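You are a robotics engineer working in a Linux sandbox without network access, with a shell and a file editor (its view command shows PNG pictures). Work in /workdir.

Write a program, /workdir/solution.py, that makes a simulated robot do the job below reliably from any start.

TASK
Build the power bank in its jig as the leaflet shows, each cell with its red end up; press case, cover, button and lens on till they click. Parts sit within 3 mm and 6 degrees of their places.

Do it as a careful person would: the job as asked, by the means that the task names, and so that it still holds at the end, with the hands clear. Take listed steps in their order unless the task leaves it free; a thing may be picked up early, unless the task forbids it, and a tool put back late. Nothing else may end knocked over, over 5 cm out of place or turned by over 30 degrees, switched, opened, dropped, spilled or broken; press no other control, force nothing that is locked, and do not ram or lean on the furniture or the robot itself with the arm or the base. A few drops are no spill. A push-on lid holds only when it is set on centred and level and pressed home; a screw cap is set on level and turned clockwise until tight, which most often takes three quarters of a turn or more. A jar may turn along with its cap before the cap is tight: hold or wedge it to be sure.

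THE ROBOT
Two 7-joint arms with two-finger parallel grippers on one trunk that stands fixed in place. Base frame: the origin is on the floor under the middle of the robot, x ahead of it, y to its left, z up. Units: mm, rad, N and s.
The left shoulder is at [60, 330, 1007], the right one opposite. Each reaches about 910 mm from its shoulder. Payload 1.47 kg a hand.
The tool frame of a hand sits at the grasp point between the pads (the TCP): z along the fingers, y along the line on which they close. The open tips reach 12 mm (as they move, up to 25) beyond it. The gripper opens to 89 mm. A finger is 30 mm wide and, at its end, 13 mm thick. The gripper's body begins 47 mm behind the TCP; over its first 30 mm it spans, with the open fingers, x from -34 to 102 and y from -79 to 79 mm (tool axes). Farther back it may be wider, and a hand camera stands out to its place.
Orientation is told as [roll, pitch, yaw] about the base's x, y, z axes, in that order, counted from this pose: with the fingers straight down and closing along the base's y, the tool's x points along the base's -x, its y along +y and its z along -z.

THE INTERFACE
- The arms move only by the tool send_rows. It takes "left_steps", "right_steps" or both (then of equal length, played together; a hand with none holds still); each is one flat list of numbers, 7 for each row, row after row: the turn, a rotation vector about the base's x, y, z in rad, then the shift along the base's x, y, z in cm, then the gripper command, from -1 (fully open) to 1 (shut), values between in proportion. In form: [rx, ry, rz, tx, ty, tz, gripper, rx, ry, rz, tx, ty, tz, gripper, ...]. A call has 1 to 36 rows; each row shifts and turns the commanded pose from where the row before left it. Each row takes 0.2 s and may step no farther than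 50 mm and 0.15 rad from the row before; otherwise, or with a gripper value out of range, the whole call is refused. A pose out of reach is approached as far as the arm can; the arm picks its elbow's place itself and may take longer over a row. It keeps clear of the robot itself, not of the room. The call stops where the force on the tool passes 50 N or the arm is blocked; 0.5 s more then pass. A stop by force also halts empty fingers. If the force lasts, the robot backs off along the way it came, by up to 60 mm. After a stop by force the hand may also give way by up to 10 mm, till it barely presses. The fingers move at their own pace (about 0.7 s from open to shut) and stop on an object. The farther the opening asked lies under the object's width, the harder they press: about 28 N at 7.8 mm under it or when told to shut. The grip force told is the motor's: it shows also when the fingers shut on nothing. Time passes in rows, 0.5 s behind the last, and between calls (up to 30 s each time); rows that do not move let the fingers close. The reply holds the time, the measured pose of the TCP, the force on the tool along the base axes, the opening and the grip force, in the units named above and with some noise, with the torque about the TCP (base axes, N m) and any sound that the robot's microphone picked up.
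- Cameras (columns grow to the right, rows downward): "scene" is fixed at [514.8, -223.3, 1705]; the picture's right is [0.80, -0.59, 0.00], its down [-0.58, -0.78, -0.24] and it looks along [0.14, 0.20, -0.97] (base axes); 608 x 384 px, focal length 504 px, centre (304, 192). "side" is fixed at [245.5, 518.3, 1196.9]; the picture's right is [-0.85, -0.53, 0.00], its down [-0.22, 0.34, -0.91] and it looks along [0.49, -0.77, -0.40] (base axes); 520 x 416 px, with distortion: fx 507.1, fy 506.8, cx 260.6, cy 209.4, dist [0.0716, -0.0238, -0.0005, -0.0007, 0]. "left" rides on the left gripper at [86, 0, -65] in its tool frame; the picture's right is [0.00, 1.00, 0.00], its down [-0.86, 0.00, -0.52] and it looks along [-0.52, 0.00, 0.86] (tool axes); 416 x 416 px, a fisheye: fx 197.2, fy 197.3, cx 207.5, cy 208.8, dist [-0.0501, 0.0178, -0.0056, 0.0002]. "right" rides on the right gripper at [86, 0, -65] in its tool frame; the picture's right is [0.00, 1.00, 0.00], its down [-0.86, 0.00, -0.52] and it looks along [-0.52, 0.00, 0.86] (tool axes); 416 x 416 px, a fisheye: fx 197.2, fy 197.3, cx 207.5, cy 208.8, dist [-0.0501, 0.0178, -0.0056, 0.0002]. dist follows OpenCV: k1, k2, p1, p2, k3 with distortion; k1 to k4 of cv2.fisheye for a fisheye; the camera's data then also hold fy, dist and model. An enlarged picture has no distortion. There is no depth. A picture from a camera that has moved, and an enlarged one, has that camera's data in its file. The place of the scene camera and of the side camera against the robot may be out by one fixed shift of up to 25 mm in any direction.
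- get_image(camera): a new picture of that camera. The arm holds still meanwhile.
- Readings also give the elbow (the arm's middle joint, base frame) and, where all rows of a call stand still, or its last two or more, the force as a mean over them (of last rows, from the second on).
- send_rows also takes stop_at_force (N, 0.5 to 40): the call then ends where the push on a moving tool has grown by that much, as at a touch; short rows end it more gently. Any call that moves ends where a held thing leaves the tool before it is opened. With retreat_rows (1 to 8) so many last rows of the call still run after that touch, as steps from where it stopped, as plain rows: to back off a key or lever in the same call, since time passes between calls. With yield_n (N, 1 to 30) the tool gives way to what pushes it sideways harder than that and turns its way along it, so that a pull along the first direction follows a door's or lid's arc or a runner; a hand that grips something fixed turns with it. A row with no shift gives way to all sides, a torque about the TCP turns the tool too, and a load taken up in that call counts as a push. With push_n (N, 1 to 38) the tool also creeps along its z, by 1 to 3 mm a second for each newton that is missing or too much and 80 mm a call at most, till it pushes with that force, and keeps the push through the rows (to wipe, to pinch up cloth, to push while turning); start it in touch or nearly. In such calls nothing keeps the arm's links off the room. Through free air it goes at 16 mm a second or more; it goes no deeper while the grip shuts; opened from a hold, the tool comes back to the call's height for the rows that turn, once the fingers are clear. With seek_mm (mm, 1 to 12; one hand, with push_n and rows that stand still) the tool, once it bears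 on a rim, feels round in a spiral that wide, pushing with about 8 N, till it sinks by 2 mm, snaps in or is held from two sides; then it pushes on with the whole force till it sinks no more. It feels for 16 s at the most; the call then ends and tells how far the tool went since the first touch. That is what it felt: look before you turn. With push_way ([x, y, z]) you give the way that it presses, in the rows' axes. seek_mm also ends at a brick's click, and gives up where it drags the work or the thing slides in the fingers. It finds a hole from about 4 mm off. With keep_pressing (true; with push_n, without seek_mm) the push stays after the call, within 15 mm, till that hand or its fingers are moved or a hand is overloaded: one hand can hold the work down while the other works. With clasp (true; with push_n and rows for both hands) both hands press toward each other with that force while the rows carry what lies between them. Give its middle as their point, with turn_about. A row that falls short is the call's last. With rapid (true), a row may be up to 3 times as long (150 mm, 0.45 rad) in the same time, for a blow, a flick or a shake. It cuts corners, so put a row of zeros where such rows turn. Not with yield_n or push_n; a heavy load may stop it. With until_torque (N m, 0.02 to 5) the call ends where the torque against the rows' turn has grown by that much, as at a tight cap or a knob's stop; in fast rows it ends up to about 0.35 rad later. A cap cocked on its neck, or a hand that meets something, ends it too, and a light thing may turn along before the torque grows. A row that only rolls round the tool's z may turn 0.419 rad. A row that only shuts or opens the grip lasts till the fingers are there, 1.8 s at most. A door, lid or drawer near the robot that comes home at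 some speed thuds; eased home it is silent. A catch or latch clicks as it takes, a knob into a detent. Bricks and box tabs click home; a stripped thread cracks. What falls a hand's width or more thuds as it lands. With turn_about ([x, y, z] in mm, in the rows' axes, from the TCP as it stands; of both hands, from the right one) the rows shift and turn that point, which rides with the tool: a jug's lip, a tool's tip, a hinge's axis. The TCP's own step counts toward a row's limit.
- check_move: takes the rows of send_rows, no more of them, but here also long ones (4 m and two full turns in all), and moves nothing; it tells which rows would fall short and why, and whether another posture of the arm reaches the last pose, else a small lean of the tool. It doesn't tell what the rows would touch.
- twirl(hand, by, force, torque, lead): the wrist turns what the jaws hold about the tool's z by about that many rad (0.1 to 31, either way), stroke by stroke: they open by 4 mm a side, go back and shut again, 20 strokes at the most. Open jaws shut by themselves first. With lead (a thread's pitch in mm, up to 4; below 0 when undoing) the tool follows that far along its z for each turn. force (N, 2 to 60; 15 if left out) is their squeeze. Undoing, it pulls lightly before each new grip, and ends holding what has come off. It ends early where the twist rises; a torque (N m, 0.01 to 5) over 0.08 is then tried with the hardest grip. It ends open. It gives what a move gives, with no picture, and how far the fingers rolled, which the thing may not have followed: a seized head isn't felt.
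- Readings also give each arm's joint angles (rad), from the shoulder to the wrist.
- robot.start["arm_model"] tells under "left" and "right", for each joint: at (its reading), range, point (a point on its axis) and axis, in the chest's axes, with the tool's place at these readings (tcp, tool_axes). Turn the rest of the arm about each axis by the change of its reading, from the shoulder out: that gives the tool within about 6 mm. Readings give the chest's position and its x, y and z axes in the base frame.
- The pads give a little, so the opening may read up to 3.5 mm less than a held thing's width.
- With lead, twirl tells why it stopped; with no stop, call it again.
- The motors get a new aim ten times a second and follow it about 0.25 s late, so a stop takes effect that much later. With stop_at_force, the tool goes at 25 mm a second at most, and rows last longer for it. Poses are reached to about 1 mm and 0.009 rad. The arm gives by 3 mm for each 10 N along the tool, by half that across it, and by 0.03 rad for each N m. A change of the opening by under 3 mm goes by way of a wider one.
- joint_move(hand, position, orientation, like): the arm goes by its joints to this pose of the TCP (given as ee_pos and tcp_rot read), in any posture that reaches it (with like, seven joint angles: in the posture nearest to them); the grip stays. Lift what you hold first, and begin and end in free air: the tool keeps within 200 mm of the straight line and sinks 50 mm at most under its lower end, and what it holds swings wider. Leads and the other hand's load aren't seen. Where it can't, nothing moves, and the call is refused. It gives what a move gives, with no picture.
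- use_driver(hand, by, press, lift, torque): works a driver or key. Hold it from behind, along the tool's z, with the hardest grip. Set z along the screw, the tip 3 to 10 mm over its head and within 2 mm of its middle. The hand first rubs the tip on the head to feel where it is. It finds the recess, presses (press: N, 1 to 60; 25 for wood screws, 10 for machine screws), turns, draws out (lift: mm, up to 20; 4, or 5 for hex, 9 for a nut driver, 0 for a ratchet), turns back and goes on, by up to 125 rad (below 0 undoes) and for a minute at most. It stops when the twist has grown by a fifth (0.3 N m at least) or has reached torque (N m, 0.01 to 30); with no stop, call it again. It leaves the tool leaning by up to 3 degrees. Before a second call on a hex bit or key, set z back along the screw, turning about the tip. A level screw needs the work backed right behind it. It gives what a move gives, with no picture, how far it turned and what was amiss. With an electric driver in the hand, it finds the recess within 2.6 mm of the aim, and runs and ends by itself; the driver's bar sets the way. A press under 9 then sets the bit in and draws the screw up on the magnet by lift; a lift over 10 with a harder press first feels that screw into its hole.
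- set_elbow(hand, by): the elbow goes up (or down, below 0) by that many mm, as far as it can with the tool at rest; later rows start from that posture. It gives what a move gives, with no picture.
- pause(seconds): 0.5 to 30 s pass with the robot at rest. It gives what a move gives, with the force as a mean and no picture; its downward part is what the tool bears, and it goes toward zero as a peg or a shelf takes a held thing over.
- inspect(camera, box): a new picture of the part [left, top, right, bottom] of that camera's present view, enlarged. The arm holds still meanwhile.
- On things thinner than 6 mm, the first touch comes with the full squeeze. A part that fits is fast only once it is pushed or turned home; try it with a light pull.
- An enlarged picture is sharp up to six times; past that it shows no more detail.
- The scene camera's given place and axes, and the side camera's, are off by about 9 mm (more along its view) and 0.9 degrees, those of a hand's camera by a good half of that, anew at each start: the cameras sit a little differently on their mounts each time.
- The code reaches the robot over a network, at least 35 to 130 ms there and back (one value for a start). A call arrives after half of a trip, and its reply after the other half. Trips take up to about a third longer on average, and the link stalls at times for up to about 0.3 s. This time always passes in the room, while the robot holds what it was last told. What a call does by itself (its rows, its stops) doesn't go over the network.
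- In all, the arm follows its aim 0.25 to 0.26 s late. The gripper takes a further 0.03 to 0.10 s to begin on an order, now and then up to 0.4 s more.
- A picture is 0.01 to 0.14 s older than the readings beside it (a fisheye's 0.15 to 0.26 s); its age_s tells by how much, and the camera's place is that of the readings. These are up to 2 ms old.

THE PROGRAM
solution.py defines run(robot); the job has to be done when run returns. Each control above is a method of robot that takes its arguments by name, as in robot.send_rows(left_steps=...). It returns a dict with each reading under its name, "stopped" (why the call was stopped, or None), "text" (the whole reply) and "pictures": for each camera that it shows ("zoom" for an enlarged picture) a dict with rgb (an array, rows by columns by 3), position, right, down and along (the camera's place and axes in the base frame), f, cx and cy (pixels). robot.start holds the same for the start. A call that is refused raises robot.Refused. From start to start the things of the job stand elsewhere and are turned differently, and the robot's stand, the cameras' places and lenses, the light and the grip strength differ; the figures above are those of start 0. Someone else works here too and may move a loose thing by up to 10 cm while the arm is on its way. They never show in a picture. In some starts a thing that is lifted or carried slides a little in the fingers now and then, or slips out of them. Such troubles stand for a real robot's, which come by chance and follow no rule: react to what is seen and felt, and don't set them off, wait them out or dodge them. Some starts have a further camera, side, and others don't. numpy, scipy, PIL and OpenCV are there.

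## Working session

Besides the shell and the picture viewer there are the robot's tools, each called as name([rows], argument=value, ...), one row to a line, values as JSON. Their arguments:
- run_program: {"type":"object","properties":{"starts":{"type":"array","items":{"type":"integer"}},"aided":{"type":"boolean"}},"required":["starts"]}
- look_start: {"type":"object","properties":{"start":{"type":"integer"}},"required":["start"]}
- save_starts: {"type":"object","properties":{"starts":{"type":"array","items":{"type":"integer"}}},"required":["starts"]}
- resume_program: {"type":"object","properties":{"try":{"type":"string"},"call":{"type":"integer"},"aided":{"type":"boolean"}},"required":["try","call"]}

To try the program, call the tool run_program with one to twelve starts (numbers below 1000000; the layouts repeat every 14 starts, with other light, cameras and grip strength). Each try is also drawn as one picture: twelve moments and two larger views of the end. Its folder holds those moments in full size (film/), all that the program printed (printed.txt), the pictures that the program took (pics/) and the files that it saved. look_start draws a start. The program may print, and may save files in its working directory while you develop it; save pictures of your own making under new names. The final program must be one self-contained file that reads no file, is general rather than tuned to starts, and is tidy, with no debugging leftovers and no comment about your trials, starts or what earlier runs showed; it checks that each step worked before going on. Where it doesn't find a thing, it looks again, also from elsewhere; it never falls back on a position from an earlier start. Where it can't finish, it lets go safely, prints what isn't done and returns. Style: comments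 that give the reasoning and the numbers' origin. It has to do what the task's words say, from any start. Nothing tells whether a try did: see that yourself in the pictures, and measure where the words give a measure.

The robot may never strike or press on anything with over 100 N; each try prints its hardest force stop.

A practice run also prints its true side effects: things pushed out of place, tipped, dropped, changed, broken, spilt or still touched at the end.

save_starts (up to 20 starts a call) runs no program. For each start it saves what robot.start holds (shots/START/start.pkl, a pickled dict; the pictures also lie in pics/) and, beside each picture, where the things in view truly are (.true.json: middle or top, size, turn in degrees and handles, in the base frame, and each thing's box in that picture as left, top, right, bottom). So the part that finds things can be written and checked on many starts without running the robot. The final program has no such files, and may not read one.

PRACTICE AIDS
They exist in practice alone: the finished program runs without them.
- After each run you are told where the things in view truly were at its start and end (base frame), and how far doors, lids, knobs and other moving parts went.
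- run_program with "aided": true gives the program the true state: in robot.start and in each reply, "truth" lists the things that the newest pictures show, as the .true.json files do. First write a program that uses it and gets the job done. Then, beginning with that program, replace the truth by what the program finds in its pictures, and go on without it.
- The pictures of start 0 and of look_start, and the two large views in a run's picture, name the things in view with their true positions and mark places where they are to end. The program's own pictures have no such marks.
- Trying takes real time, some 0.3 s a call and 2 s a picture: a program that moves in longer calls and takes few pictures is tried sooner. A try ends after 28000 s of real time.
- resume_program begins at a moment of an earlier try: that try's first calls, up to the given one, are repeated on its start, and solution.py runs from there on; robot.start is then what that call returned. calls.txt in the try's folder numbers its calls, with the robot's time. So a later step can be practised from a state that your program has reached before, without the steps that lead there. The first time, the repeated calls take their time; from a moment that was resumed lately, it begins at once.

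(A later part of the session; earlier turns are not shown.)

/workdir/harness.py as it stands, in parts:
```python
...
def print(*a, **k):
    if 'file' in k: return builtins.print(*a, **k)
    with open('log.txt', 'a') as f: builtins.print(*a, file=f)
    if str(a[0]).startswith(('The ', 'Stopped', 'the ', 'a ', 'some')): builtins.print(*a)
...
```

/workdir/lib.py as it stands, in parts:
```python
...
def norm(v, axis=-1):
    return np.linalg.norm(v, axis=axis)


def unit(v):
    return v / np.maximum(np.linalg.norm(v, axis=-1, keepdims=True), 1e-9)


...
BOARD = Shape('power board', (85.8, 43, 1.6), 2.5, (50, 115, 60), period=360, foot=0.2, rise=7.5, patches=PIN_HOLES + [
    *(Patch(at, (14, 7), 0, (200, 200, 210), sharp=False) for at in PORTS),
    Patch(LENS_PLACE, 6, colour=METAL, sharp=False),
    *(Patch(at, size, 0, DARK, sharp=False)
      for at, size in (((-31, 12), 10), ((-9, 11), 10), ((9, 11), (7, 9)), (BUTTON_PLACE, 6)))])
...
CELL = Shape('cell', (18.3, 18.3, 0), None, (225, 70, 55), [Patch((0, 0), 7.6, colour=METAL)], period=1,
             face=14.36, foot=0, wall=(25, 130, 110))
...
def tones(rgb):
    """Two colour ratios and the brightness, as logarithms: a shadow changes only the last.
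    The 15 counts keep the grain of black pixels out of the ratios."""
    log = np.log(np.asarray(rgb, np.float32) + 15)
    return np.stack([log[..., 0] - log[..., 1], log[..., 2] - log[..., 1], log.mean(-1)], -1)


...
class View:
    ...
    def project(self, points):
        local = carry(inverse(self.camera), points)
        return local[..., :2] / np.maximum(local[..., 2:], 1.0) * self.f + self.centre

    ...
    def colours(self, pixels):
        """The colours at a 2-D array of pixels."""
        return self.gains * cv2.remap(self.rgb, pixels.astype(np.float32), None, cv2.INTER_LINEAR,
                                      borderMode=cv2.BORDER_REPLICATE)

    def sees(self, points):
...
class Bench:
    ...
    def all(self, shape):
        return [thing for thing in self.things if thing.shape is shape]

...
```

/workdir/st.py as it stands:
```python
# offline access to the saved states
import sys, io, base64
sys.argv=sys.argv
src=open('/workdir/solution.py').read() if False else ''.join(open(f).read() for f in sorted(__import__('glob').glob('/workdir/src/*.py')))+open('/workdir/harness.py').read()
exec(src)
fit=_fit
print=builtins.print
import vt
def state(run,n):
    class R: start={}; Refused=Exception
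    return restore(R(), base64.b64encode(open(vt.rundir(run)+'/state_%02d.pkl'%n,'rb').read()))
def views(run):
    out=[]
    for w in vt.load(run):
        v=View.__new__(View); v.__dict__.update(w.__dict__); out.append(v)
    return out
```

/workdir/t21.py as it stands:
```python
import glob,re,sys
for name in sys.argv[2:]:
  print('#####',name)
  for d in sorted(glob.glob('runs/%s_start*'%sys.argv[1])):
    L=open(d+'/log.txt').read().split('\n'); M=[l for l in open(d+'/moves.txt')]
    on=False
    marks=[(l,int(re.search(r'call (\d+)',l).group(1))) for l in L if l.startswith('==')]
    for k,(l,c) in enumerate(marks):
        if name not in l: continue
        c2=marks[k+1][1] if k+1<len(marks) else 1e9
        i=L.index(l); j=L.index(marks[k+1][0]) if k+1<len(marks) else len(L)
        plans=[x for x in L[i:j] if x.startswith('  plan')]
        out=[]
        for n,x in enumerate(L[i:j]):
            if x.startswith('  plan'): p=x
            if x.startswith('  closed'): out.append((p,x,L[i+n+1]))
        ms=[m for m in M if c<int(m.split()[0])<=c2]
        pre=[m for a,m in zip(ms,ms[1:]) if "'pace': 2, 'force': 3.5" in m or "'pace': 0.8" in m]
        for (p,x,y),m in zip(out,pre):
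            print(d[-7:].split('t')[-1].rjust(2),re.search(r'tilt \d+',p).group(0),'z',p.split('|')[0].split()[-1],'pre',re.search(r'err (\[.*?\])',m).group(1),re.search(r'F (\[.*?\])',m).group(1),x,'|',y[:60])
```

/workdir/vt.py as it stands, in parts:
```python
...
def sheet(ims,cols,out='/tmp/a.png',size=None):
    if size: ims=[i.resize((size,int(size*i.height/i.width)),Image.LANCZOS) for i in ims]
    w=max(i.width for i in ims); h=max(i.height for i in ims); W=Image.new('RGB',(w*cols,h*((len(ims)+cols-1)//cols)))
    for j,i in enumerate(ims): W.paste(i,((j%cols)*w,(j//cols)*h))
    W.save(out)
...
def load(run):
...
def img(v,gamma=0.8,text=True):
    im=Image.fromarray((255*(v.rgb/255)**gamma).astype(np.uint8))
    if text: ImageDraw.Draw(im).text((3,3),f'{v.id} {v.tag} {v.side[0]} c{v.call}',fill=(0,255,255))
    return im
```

```bash
cd /workdir && cat runs/028_start15/log.txt | cut -c1-150
```

```text
  plan right cost 10.0 w 46 depth 10 tilt 10 583.62 -297.51 759.06|r-0.0 p-0.1 y88.7
  closed 45.3 16.8 [-0.6  0.2  0.9] off [ 0.57 -0.74 -0.08]
  in hand q 0.94 [-0.04 -0.58 -0.07] [ 0.02 -0.05 -0.21] 45.3 16.5
  set (0, 0) release -3.0 at [ 0.42  0.07 -0.45] [-1.  -0.3  2.7] True
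  plan right cost 5 w 86 depth 4.5 tilt 5 664.11 -297.34 745.28|r-0.1 p-0.1 y81.9
  closed 85.9 10.6 [ 0.9 -0.1  0.2] off [-0.43 -0.48  0.5 ]
  in hand q 0.89 [-0.47 -0.23  0.46] [ 0.12  1.11 -0.02] 85.9 10.0
  set (0, 0) release 4.6 at [ 0.2  -0.03  5.22] [-0.7  0.   0.1] True
EXP 0 0 43 0 0 3.2 583.29 -296.60 739.02|r0.0 p0.0 y-90.0 room 38 True
   touch [ 0.11  0.1  -1.38] arc 0.94 [-0.8 -0.5  1.2]
   before [ 0.11  0.1  -0.38] [0.1 0.1 0. ]
   closed 40.1 0.6 [0.51 0.   1.22] [-0.5 -0.9  2.8]
   lifted 40.1 0.1 False
EXP 1 0 43 20 0 3.2 583.28 -296.47 739.02|r0.0 p0.0 y-90.1 room 31 True
   touch [ 0.33  0.23 -0.77] arc 0.88 [ 0.4 -0.5  0.2]
   before [0.33 0.13 0.13] [-0.2 -0.7  0.4]
   closed 42.2 8.1 [0.13 0.23 0.33] [-0.7  0.1  0.4]
   lifted 42.2 7.4 True
  in hand q 0.96 [ 0.63  0.32 -0.7 ] [0.02 0.   0.02] 42.2 7.4
  in hand q 0.94 [ 0.    0.   -0.03] [-0.07  0.02  0.02] 42.2 7.8
EXP 2 0 43 45 0 3.2 583.99 -296.42 739.02|r0.0 p0.0 y-90.0 room 6 True
   touch [ 0.31 -0.54 -0.66] arc 0.66 [ 0.   0.6 -0.2]
   before [ 0.21 -0.44  0.64] [-0.1  0.6 -0.4]
   closed 42.8 7.6 [-0.49 -0.04  0.74] [-0.6 -0.2  0.3]
   lifted 42.8 7.3 True
  in hand q 1.00 [-0.03 -0.49 -0.45] [ 0.3  -0.07  0.04] 42.8 7.9
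  in hand q 1.00 [-0.03  0.04  0.01] [ 0.15 -0.11 -0.01] 42.3 8.0
EXP 3 90 86 0 0 3.2 583.62 -296.11 739.02|r0.0 p0.0 y-89.8 room 15 True
   touch [ 0.18 -0.49 -1.75] arc 1.18 [ 1.1  0.2 -0.9]
   before [-0.12 -0.59 -0.45] [-0.5 -1.  -0.6]
   closed 84.1 2.8 [ 0.78 -1.19  1.35] [-1.  -1.   3.8]
   [call 97 t=294.0 send_rows] stopped in row 3 (right hand): the held thing left the tool; the commanded pose is now the measured one {}
   MISS the right arm stopped in row 3 (right hand): the held thing left the tool; the commanded pose is now the measured one
EXP 4 90 86 20 0 3.2 583.56 -295.74 739.02|r0.0 p0.0 y-89.9 room 15 True
   touch [-0.15  0.23 -1.06] arc 1.11 [-1.1 -0.8  0. ]
   before [-0.15  0.23 -0.06] [-0.3  0.4  0.2]
   closed 85.9 9.8 [-0.15  0.03  0.44] [-1.  -0.1  0.9]
   lifted 85.4 9.4 True
  in hand q 1.00 [-0.03  0.31 -0.48] [-0.21  0.39  0.04] 86.2 9.8
  in hand q 1.00 [-0.01 -0.01 -0.03] [ 0.   -0.03  0.03] 86.2 10.0
EXP 5 90 86 45 0 3.2 582.65 -296.36 739.02|r0.0 p0.0 y-90.1 room 15 True
   touch [-0.3  -0.44 -0.76] arc 0.83 [-0.2  1.1 -0.1]
   before [-0.2  -0.44  0.24] [0.3 0.5 0.1]
   closed 85.8 10.3 [ 0.1  -0.24  0.44] [-0.5 -0.3  0.4]
   lifted 85.8 10.0 True
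  in hand q 1.00 [ 0.01  0.66 -0.51] [ 0.13 -0.82 -0.15] 85.8 10.4
  in hand q 1.00 [-0.01  0.01 -0.02] [ 0.   -0.05 -0.  ] 85.8 10.1
EXP 6 0 43 0 1.0 3.2 583.26 -297.18 739.02|r0.0 p0.0 y-90.3 room 38 True
   touch [ 0.14  0.08 -1.28] arc 0.94 [0.  0.  1.1]
   before [ 0.24  0.08 -1.28] [-0.6 -0.5 -0.1]
   closed 40.1 0.7 [0.74 0.08 0.92] [-1.4  0.4  4. ]
   lifted 40.1 0.1 False
EXP 7 0 43 20 1.0 3.2 583.23 -296.88 739.02|r0.0 p0.0 y-90.4 room 32 True
   touch [ 0.1   0.14 -0.77] arc 0.88 [-0.1  0.8 -0.1]
   before [ 0.2   0.14 -0.77] [-0.5  0.   0.6]
   closed 42.9 8.4 [0.5  0.54 0.13] [-0.1  0.1  2.3]
   lifted 42.9 7.7 True
  in hand q 0.87 [ 0.18  0.47 -0.62] [ 0.33 -0.04  0.1 ] 42.9 7.3
  in hand q 0.89 [-0.    0.01 -0.01] [-0.03  0.02  0.  ] 42.9 8.0
EXP 8 0 43 45 1.0 3.2 583.84 -296.08 739.02|r0.0 p0.0 y-89.8 room 6 True
   touch [-0.63  0.22 -0.36] arc 0.66 [-1.1  0.3  0.9]
   before [-0.63  0.22 -0.36] [-0.5 -0.1  0.4]
   closed 43.2 10.6 [-0.53  0.62  0.14] [ 0.9 -0.1  2.6]
   lifted 43.2 10.1 True
  in hand q 1.00 [ 0.55 -0.4  -0.75] [ 0.28 -0.02  0.08] 43.2 10.5
  in hand q 1.00 [-0.01 -0.02 -0.02] [ 0.04 -0.08 -0.01] 43.2 10.2
EXP 9 90 86 0 1.0 3.2 583.49 -296.97 739.02|r0.0 p0.0 y-89.9 room 16 True
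   touch [ 0.01  0.17 -1.65] arc 1.18 [-0.1 -0.4  0.6]
   before [ 0.01  0.17 -1.55] [-0.3  0.2  0.3]
   closed 76.1 8.7 [ 2.91 -2.03  4.25] [-1.3 -3.   8.9]
   [call 197 t=441.3 send_rows] stopped in row 1 (right hand): the held thing left the tool; the commanded pose is now the measured one {}
   MISS the right arm stopped in row 1 (right hand): the held thing left the tool; the commanded pose is now the measured one
EXP 10 90 86 20 1.0 3.2 585.58 -293.74 739.02|r0.0 p0.0 y-89.1 room 13 True
   touch [-0.67 -0.48 -0.76] arc 1.11 [ 0.1  0.1 -0.4]
   before [ 0.03  0.22 -0.76] [ 1.6  0.  -0.1]
   closed 85.7 8.2 [-0.27  0.62  0.44] [1.4 0.2 2. ]
   lifted 85.7 7.8 True
  in hand q 1.00 [-0.5   0.48 -0.6 ] [ 0.04  0.27 -0.09] 85.7 7.8
  in hand q 1.00 [ 0.   -0.02 -0.02] [-0.07 -0.04  0.01] 85.7 7.7
EXP 11 90 86 45 1.0 3.2 583.39 -295.99 739.02|r0.0 p0.0 y-89.7 room 15 True
   touch [-0.04  0.18 -0.86] arc 0.83 [ 1.2  0.1 -0.2]
   before [-0.04  0.18 -0.86] [-0.6 -0.3 -0.6]
   closed 86.0 10.1 [-0.44 -0.22  0.24] [-0.7  0.9  3.4]
   lifted 86.0 10.1 True
  in hand q 1.00 [ 0.03  0.21 -0.59] [ 0.05 -0.54 -0.01] 86.0 10.0
  in hand q 1.00 [-0.03  0.01 -0.04] [ 0.11 -0.1  -0.01] 86.0 10.6
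EXP 12 0 43 0 1.0 6 582.52 -296.39 739.02|r0.0 p0.0 y-89.8 room 38 True
   touch [ 0.08  0.29 -1.38] arc 0.94 [ 0.1 -0.4  1.7]
   before [ 0.08  0.29 -1.28] [ 0.5 -0.3  0.2]
   closed 37.3 1.2 [1.08 0.29 1.52] [-1.3  0.5  4.6]
   lifted 36.8 0.0 False
EXP 13 0 43 45 1.0 6 582.40 -296.00 739.02|r0.0 p0.0 y-89.9 room 8 True
   touch [ 0.31  0.05 -0.76] arc 0.66 [ 0.9 -0.7  0.2]
   before [ 0.31  0.05 -0.76] [0.1 0.3 0.5]
   closed 42.8 18.4 [0.81 0.15 0.24] [0.7 0.4 2.5]
   lifted 42.8 18.3 True
  in hand q 1.00 [ 0.46  0.7  -0.65] [ 0.5  -0.05  0.15] 42.8 18.2
  in hand q 1.00 [-0.03 -0.02 -0.03] [ 0.27  0.05 -0.01] 42.8 18.2
EXP 14 0 43 10 2.0 3.2 583.03 -295.84 739.02|r0.0 p0.0 y-89.9 room 37 True
   touch [ 0.05 -0.05 -1.02] arc 0.93 [0.1 0.1 1.1]
   before [ 0.15 -0.05 -1.12] [-0.6 -0.1  2.4]
   closed 42.8 7.6 [ 0.45  0.05 -0.22] [-0.3  0.8  3.8]
   lifted 42.8 7.6 True
  in hand q 0.87 [ 0.35  0.4  -0.67] [0.64 0.04 0.24] 42.8 8.2
  in hand q 0.76 [-0.   -0.    0.01] [ 0.04  0.02 -0.01] 42.8 8.0
EXP 15 0 43 55 0.5 3.2 583.15 -296.92 739.02|r0.0 p0.0 y-90.3 room 4 True
   touch [ 0.41  0.06 -0.54] arc 0.54 [ 0.4 -0.6  0.4]
   before [ 0.31  0.06 -0.34] [-0.3  0.7  0.3]
   closed 43.2 10.4 [ 0.21  0.56 -0.04] [-1.8  0.1  1.5]
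   lifted 43.2 10.3 True
  in hand q 1.00 [ 0.12  0.24 -0.65] [ 0.18 -0.13  0.13] 43.2 10.2
  in hand q 1.00 [0.01 0.   0.02] [0.1  0.01 0.  ] 43.2 10.0
```

```bash
cd /workdir && python3 t21.py 027 red insul cover | cut -c1-200 | grep -v "in hand q [01]\.[0-9]* \[ 0. "
```

```text
##### red
11 tilt 6 z 743.68 pre [ 0.08 -0.39  0.22] [-1.3  0.  -0.7]   closed 86.1 6.1 [ 0.3  0.  -0.7] off [ 0.08 -0.29  0.32] |   in hand q 0.99 [-0.41 -0.51  0.39] [-0.8   1.    0.26] 86.
12 tilt 5 z 745.33 pre [ 0.26 -0.35 -1.12] [0.1 0.1 0.2]   closed 85.9 10.3 [ 0.  -0.5  0.1] off [-0.44 -0.45 -0.82] |   in hand q 0.89 [-0.59 -0.53  0.93] [0.31 1.45 0.05] 85.9 1
13 tilt 5 z 745.42 pre [-0.26  0.08 -0.67] [-0.5 -0.4 -0.2]   closed 86.1 7.6 [ 0.1  0.2 -0.1] off [-0.26 -0.02 -0.47] |   in hand q 0.98 [-0.03  0.04  0.37] [ 0.29 -0.42  0.06] 86.
15 tilt 6 z 745.21 pre [-0.18 -0.09 -0.45] [-0.2  0.4 -0.2]   closed 86.0 11.1 [ 0.2 -1.2  0.1] off [-0.08 -0.09 -0.05] |   in hand q 0.79 [0.03 0.18 0.61] [ 0.06  1.32 -0.67] 86.0 1
17 tilt 6 z 745.27 pre [ 0.19 -0.68  0.12] [ 0.9 -0.4  1.2]   closed 86.1 8.1 [ 0.5  0.3 -0.1] off [-0.01  0.52 -0.18] |   in hand q 1.00 [0.53 0.02 0.93] [ 0.88  0.63 -0.07] 86.1 8
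 2 tilt 4 z 742.94 pre [-0.01  0.19  0.18] [-0.4 -0.2  0.3]   closed 86.3 7.9 [0.7 1.2 0.3] off [-0.01  0.19  0.28] |   in hand q 0.97 [-0.05 -0.11  0.31] [ 0.18 -0.73 -0.06] 86.
 5 tilt 5 z 745.09 pre [ 0.65 -1.13  0.22] [-0.3 -0.6 -0.5]   closed 86.0 7.6 [-0.5  0.1  2.4] off [ 0.85 -0.83  1.32] |   in hand q 0.94 [-0.51 -0.39  0.85] [1.35 3.23 0.22] 86.0 7
 6 tilt 5 z 744.99 pre [ 0.99  1.19 -0.73] [-0.2 -0.1  0.3]   closed 85.8 7.6 [ 0.  -0.7  0.8] off [ 0.99  1.19 -0.63] |   in hand q 0.99 [1.21 0.08 0.29] [ 0.32 -0.03  0.14] 85.8 7
 7 tilt 5 z 745.78 pre [-0.45  0.75  1.94] [-0.4  1.1  1.1]   closed 84.0 3.2 [-0.2 -2.1  2.9] off [ 0.25 -0.95  3.54] | the fingers did not get the red contact plate; trying again
 7 tilt 5 z 745.63 pre [0.32 0.44 2.1 ] [ 0.3 -0.4  0.7]   closed 84.9 4.7 [-0.6 -1.9  3.2] off [ 0.82 -1.36  3.6 ] |   in hand q 0.87 [-0.69 -0.73  0.03] [0.57 2.03 0.53] 84.7 3
 9 tilt 14 z 744.49 pre [0.31 0.86 0.01] [1.1 0.1 0.6]   closed 85.8 10.4 [-0.3 -0.2 -0.1] off [0.31 0.76 0.21] |   in hand q 1.00 [ 0.71 -0.58 -0.08] [ 0.62 -0.56  0.52] 85.
##### insul
11 tilt 17 z 745.94 pre [-0.27  0.4  -0.3 ] [-0.1 -0.2  0.1]   closed 86.1 5.9 [ 0.  -0.9  0. ] off [-0.37  0.4  -0.2 ] |   in hand q 0.97 [ 0.71 -0.32  1.04] [2.24 0.31 0.51] 86.1 6
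12 tilt 13 z 745.01 pre [-0.6   0.63  1.59] [ 0.7 -0.5 -0.3]   closed 85.8 10.7 [0.5 2.3 1.6] off [-0.2   0.63 -1.27] |   in hand q 0.91 [ 0.63 -0.62  0.44] [ 0.57 -0.1   0.12] 85.
13 tilt 10 z 746.47 pre [ 0.48 -0.46  1.07] [ 0.3 -1.  -0.5]   closed 86.2 7.0 [ 0.1 -0.2 -0.4] off [ 0.48 -0.36  0.97] |   in hand q 1.00 [-0.3  -0.38  1.06] [0.58 1.35 0.19] 86.2 7
15 tilt 10 z 746.55 pre [ 0.14  0.29 -0.18] [ 0.   0.1 -0.4]   closed 86.0 10.8 [ 0.6  0.4 -0.5] off [0.14 0.39 0.02] |   in hand q 0.99 [ 0.48 -0.4   0.11] [ 1.07 -0.66  0.19] 86.
17 tilt 10 z 745.24 pre [-0.78 -0.46 -0.75] [1.1 0.1 0. ]   closed 85.9 8.2 [ 0.1 -0.1  0. ] off [-0.78 -0.46 -0.65] |   in hand q 0.97 [-0.78 -0.64  0.74] [0.67 0.98 0.05] 85.9 9
 2 tilt 5 z 745.88 pre [-0.44 -0.67  1.08] [ 0.3 -0.3  0.4]   closed 85.9 7.8 [0.  0.6 2.3] off [-0.34 -0.67  1.18] |   in hand q 0.94 [-0.33 -0.49  2.01] [0.74 3.7  0.06] 85.9 7
 5 tilt 5 z 745.69 pre [ 0.78 -1.18 -1.78] [-0.5  0.5  0.8]   closed 86.0 7.9 [-0.1 -0.5  1.1] off [ 0.68 -1.18 -1.58] |   in hand q 0.96 [-1.38 -0.63  0.8 ] [-1.19  1.85  0.04] 86.
 6 tilt 13 z 746.31 pre [ 0.23 -0.16  0.76] [ 0.  -0.1 -0.1]   closed 85.9 7.3 [ 0.7 -0.1 -0.7] off [ 0.13 -0.16  0.76] |   in hand q 1.00 [ 0.15 -0.35  1.13] [-0.46 -1.41  0.02] 85.
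 7 tilt 10 z 745.23 pre [ 0.84  0.73 -0.28] [-0.1  0.5 -0.6]   closed 85.8 11.3 [0.2 0.4 0.1] off [0.84 0.83 0.22] |   in hand q 1.00 [ 0.92 -0.51  0.68] [ 0.44 -1.11 -0.2 ] 85.
 9 tilt 5 z 745.27 pre [ 0.    0.02 -0.08] [1.1 0.1 0.6]   closed 86.1 10.6 [0.3 0.6 1.3] off [0.1  0.42 0.32] |   in hand q 0.96 [ 0.59 -0.48 -0.75] [-0.51 -0.22 -0.16] 86.
##### cover
11 tilt 30 z 743.59 pre [0.4  0.62 1.31] [ 0.1 -0.9  1.9]   closed 73.7 6.8 [-1.4  0.7  4. ] off [ 0.4   2.62 -0.92] |   in hand q 0.89 [-2.38  1.03 -0.51] [ 0.25 -0.23 -0.62] 73.
12 tilt 30 z 743.05 pre [ 0.29 -0.67  1.8 ] [ 0.6 -0.8  2.3]   closed 73.6 10.6 [0.5 1.6 0.8] off [ 0.09 -0.57  0.77] |   in hand q 0.78 [ 0.65 -0.35 -0.24] [ 0.53 -0.03  0.53] 73.
13 tilt 30 z 743.53 pre [ 0.38 -0.46  1.36] [-0.6 -0.2  0. ]   closed 73.6 8.6 [-0.9  0.1  2.4] off [ 0.58 -0.76 -0.37] |   in hand q 0.85 [ 1.04  0.25 -0.86] [ 0.4  -0.12 -0.19] 73.
15 tilt 30 z 743.40 pre [ 0.34 -0.43  1.38] [ 0.2 -0.1  0.5]   closed 73.5 10.2 [-0.4  0.2  1.6] off [ 0.44 -0.53 -0.05] |   in hand q 0.91 [ 0.73  0.2  -0.67] [ 0.65 -0.7  -0.06] 73.
17 tilt 30 z 743.70 pre [-0.52  0.08  1.39] [-0.8 -0.8 -0.1]   closed 73.6 11.1 [-0.4  1.2  0.1] off [-0.32 -0.42 -0.64] |    [call 439 t=733.7 send_rows] stopped in row 15 (right han
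 2 tilt 30 z 743.83 pre [ 0.86 -1.    1.88] [-0.1 -0.3  0.4]   closed 73.8 7.9 [ 0.6 -0.3  1.6] off [ 0.36 -1.7   0.05] |   in hand q 0.88 [2.07 0.26 0.03] [-0.27  0.11 -0.16] 73.8 7
 6 tilt 30 z 743.47 pre [ 0.35 -0.09  1.52] [ 0.  -0.3  1.4]   closed 73.6 8.2 [0.6 0.9 2.3] off [ 1.25 -0.29  0.19] |   in hand q 0.92 [ 0.54  0.4  -0.63] [ 0.55 -0.47  0.21] 73.
 7 tilt 30 z 743.33 pre [0.55 0.24 1.68] [ 0.6 -1.4  2. ]   closed 73.6 10.6 [-1.   0.7  4. ] off [ 0.55  2.24 -0.15] |   in hand q 0.90 [-1.86  1.12  0.08] [ 1.36 -0.86 -0.12] 73.
 9 tilt 30 z 742.73 pre [ 1.25 -1.11  2.59] [-0.4  0.3  0.1]   closed 73.5 10.5 [-0.4  1.2  1.6] off [ 2.05 -1.01  1.16] |   in hand q 0.86 [ 0.96  1.13 -0.43] [ 1.35 -0.71  0.17] 73.
```

```bash
cd /workdir && awk '$1>=298 && $1<=335' runs/027_start7/moves.txt | sed -e 's/ rot / r/' -e "s/'//g" | cut -c1-200
```

```text
299 505.1 left to [399.9  419.9  967.04] err [0.1  0.   0.16] r0.19 w 56.1 F [0.4 0.3 0.4] str 345 q [0.55, -0.539, -0.707, 2.417, -0.368, 1.175, 1.887] {pace: 40.0} 
300 508.4 right to [ 663.74 -248.47  873.99] err [-0.94  1.87  0.11] r0.01 w 31.2 F [1.  0.5 1. ] str 545 q [0.429, 0.583, -0.375, 1.548, 0.236, 1.054, 1.829] {pace: 40.0} 
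303 515.1 right to [ 655.18 -275.93  830.62] err [-1.38  1.03  0.38] r0.05 w 89.0 F [0.1 0.9 0. ] str 505 q [0.115, 0.515, -0.028, 1.77, 0.024, 0.773, -0.096] {pace: 40.0} 
304 518.3 right to [ 655.18 -275.93  772.4 ] err [-1.38  1.33 -0.  ] r0.05 w 89.0 F [ 0.  -0.2  0.7] str 501 q [0.112, 0.621, -0.023, 1.787, 0.028, 0.649, -0.098] {pace: 5, force: 6} 
307 521.4 right to [ 655.35 -275.95  761.76] err [-0.35  0.85 -0.76] r0.25 w 89.0 F [-1.  -0.8 -0.7] str 502 q [0.11, 0.648, -0.023, 1.782, 0.028, 0.628, -0.099] {pace: 3, force: 6} 
308 522.4 right to [ 655.5  -276.31  761.55] err [-0.5   1.21 -0.45] r0.18 w 89.0 F [ 0.4  0.  -0.3] str 502 q [0.11, 0.648, -0.023, 1.782, 0.028, 0.628, -0.099] {} 
309 523.4 right to [ 655.75 -276.91  761.55] err [-0.05  0.61 -0.55] r0.18 w 89.0 F [-0.6  0.1 -0.3] str 502 q [0.108, 0.649, -0.023, 1.78, 0.03, 0.628, -0.101] {} 
310 525.0 right to [ 655.35 -275.95  755.26] err [-0.45  0.75  1.94] r0.22 w 89.0 F [-0.4  1.1  1.1] str 502 q [0.112, 0.654, -0.023, 1.782, 0.028, 0.621, -0.098] {pace: 2, force: 3.5} stopped in row 
311 526.0 right to [ 655.46 -276.22  757.69] err [-0.46  0.82 -0.49] r0.21 w 89.0 F [-0.5 -0.3  0.5] str 502 q [0.112, 0.654, -0.023, 1.782, 0.028, 0.621, -0.098] {} 
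314 530.3 right to [ 655.46 -276.22  862.7 ] err [ 0.24  1.12 -0.  ] r0.20 w 88.9 F [0.3 1.  0.4] str 511 q [0.11, 0.475, -0.024, 1.731, 0.023, 0.853, -0.091] {pace: 15} 
315 532.4 right to [ 598.19 -283.32  867.48] err [-0.69  0.42 -0.28] r0.33 w 88.9 F [0.2 0.3 0.3] str 390 q [0.119, 0.18, -0.03, 2.265, 0.009, 0.344, -0.086] {pace: 40.0} 
318 535.8 right to [ 656.11 -276.14  830.83] err [ 0.39  0.34 -1.03] r0.22 w 88.9 F [ 0.3 -0.3  0.3] str 505 q [0.11, 0.524, -0.023, 1.759, 0.017, 0.773, -0.086] {pace: 40.0} 
319 539.0 right to [ 656.11 -276.14  772.26] err [-0.21  0.94 -0.26] r0.17 w 88.9 F [ 0.  -1.1  0.2] str 501 q [0.108, 0.627, -0.019, 1.782, 0.019, 0.646, -0.087] {pace: 5, force: 6} 
322 542.1 right to [ 656.18 -276.14  761.9 ] err [-0.28  0.64  0.2 ] r0.48 w 88.9 F [0.4 0.2 0.6] str 502 q [0.108, 0.646, -0.019, 1.782, 0.019, 0.625, -0.087] {pace: 3, force: 6} 
323 543.1 right to [ 656.28 -276.35  761.97] err [ 0.32  0.15 -0.07] r0.31 w 88.9 F [ 0.6  0.8 -0.1] str 502 q [0.106, 0.648, -0.019, 1.78, 0.019, 0.627, -0.089] {} 
324 544.7 right to [ 656.18 -276.14  755.4 ] err [0.32 0.44 2.1 ] r0.12 w 88.9 F [ 0.3 -0.4  0.7] str 503 q [0.101, 0.658, -0.014, 1.775, 0.024, 0.625, -0.094] {pace: 2, force: 3.5} stopped in row 5 (
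325 545.7 right to [ 656.21 -276.2   758.16] err [ 0.39  0.5  -0.66] r0.19 w 88.9 F [-0.6  0.4  0.7] str 502 q [0.101, 0.658, -0.012, 1.775, 0.026, 0.623, -0.094] {} 
327 548.1 right to [ 656.21 -276.2   770.16] err [ 0.49  0.3  -0.26] r0.21 w 84.7 F [0.4 0.2 0.5] str 502 q [0.099, 0.634, -0.012, 1.775, 0.024, 0.648, -0.094] {pace: 5} 
328 551.1 right to [ 592.31 -119.04  856.97] err [0.89 0.64 0.33] r0.27 w 84.7 F [-0.2  0.  -0.8] str 485 q [0.38, 0.407, 0.009, 1.855, -0.056, 0.799, 0.431] {pace: 30} 
331 554.1 right to [ 591.44 -118.82  842.89] err [-0.34  0.42  0.31] r0.22 w 84.7 F [ 0.2  0.4 -0.9] str 477 q [0.363, 0.41, 0.019, 1.902, -0.024, 0.723, 0.415] {pace: 3, force: 6} 
332 556.3 right to [ 591.44 -118.82  836.89] err [-0.04  0.32 -0.09] r0.22 w 84.7 F [ 0.6  0.  -0.5] str 476 q [0.363, 0.422, 0.019, 1.906, -0.024, 0.709, 0.415] {pace: 1, force: 3.5} 
333 557.4 right to [ 591.44 -118.82  833.61] err [ 0.06  0.12 -0.51] r0.32 w 84.7 F [-0.2  0.7 -1.1] str 475 q [0.365, 0.429, 0.017, 1.906, -0.024, 0.702, 0.424] {pace: 2, force: 7} 
335 560.0 right to [ 591.44 -118.81  850.07] err [ 0.16  0.41 -0.07] r0.33 w 88.7 F [0. 0. 0.] str 478 q [0.365, 0.4, 0.017, 1.894, -0.024, 0.742, 0.422] {pace: 5} 
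```

```bash
cd /workdir && python3 - <<'E'
from vt import *
V=load('27.14'); print([(v.id,v.call) for v in V[40:]])
W=load('27.17'); print([(v.id,v.call) for v in W if v.tag.startswith('top')])
sheet([img(V[i]) for i in (48,49,50,54)]+[img(v) for v in W if v.tag.startswith('top')][3:8],3)
E
```

```text
[(40, 203), (41, 215), (42, 218), (43, 221), (44, 224), (45, 235), (46, 238), (47, 241), (48, 244), (49, 247), (50, 250), (51, 253), (52, 256), (53, 260), (54, 263), (55, 267), (56, 270), (57, 274), (58, 277)]
[(79, 429), (80, 433), (81, 444), (82, 447), (83, 450), (84, 453), (85, 456), (86, 459), (87, 462), (88, 465), (89, 469), (90, 472), (91, 476), (92, 479), (93, 483), (94, 486)]
```

View /tmp/a.png

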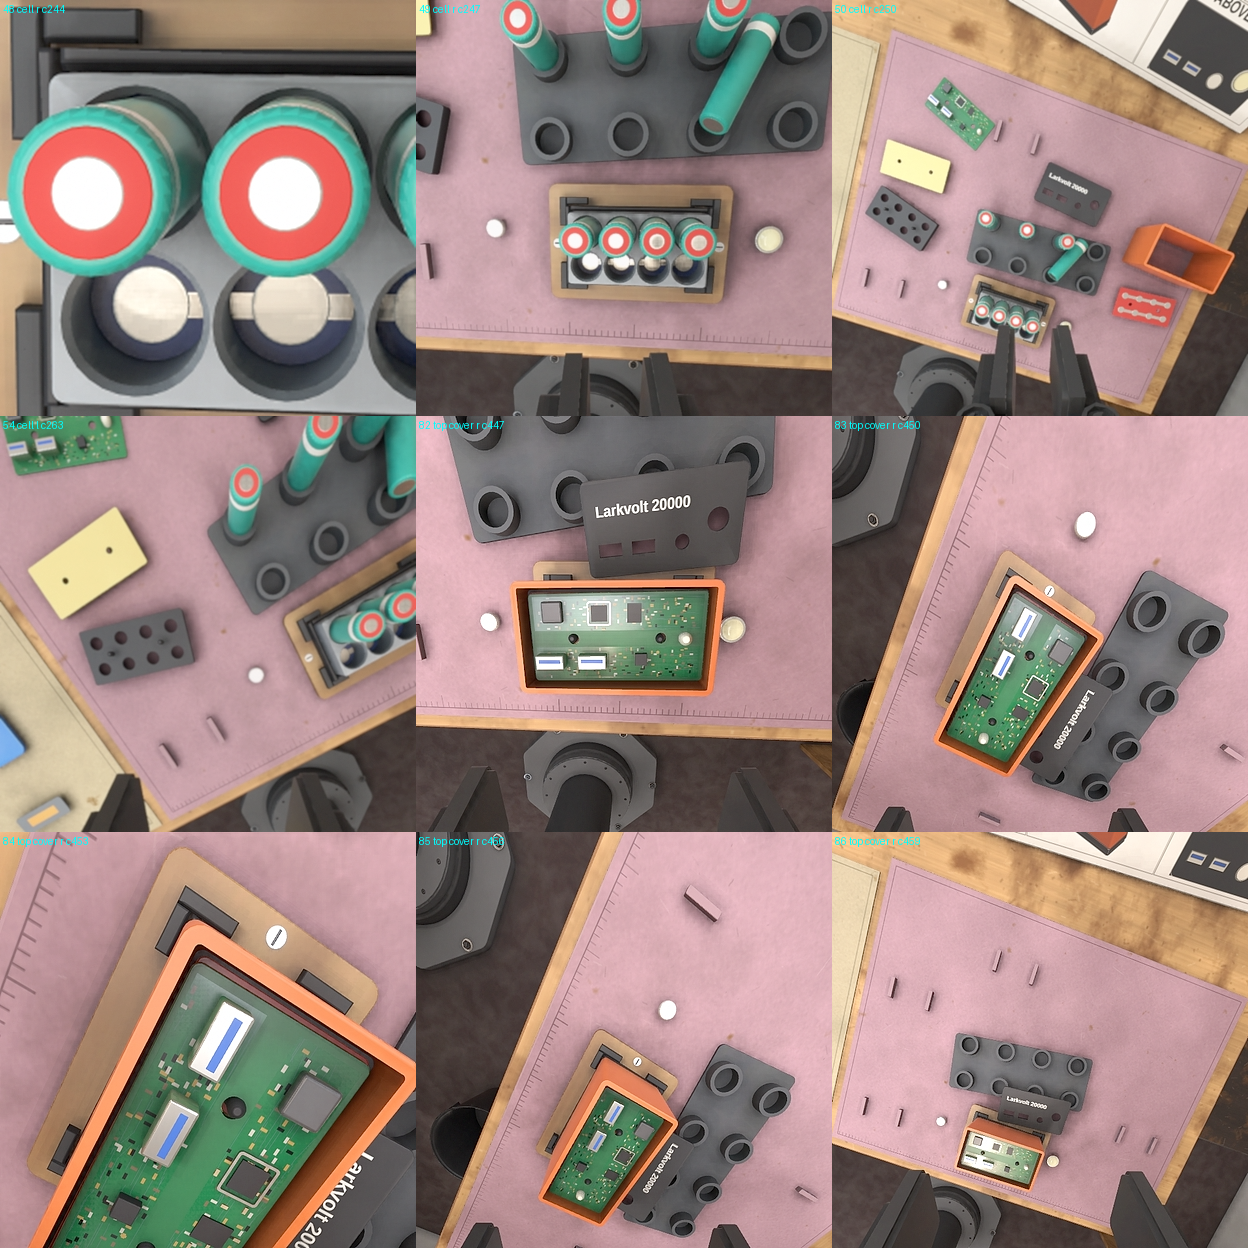

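```bash
cd /workdir && cat > t23.py <<'E'
from st import *
for run in ('27.14','27.5','27.12'):
    b=state(run,0); V=views(run)
    cells=b.all(CELL)
    rows=[]
    for v in V[1:17]:
        if not hasattr(v,'gains'): continue
        arm=b.right if v.side=='right' else b.left
        v.camera=v.tool@arm.mount; v.gains=arm.gains
        for c in cells:
            out=v.camera[:3,3]-c.place; out[2]=0
            if norm(out)<110: continue
            P=c.place+unit(out)*9.15+np.c_[np.zeros((50,2)),-np.arange(50)]
            if v.sees(P).all(): rows.append(v.colours(v.project(P)[None])[0])
    m=np.median(rows,axis=0); print(run,len(rows)); print(m[:22].astype(int).T); print(tones(m[25:45]).mean(0), tones(np.array(rows)[:,25:45]).reshape(-1,3).std(0), tones(CELL.wall), tones(BOARD.colour))
E
python3 t23.py
```

```text
27.14 36
[[ 69  43  35  38  49  94 171 201 201 198 173 107  54  39  34  33  33  33  32  31  31  30]
 [171 139 124 123 119 140 183 188 186 186 173 131 116 118 118 117 116 116 115 114 113 111]
 [144 115 101 101  97 118 164 170 168 169 158 114  96  96  96  96  96  95  95  94  93  92]]
[-0.98 -0.16  4.33] [0.19 0.02 0.18] [-1.29 -0.15  4.5 ] [-0.69 -0.55  4.45]
27.5 41
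[[ 68  43  36  41  47  86 184 208 208 210 190 101  52  41  37  36  35  36  35  34  33  34]
 [176 143 129 125 119 129 192 193 192 194 190 141 115 120 121 119 117 115 114 115 116 115]
 [152 123 106 104  97 109 173 181 176 179 170 124  95 102 103 102 101 100 100 101  99  98]]
[-0.96 -0.13  4.38] [0.18 0.02 0.21] [-1.29 -0.15  4.5 ] [-0.69 -0.55  4.45]
27.12 33
[[ 71  45  37  41  48  97 182 209 206 207 184  96  49  38  37  35  34  34  33  33  32  31]
 [178 148 130 129 124 142 182 202 199 198 188 134 120 124 125 126 125 122 122 120 117 115]
 [151 125 109 106 107 126 166 183 178 182 171 116 102 105 105 103 102 103 101 100  98  97]]
[-0.99 -0.14  4.36] [0.21 0.02 0.21] [-1.29 -0.15  4.5 ] [-0.69 -0.55  4.45]
```

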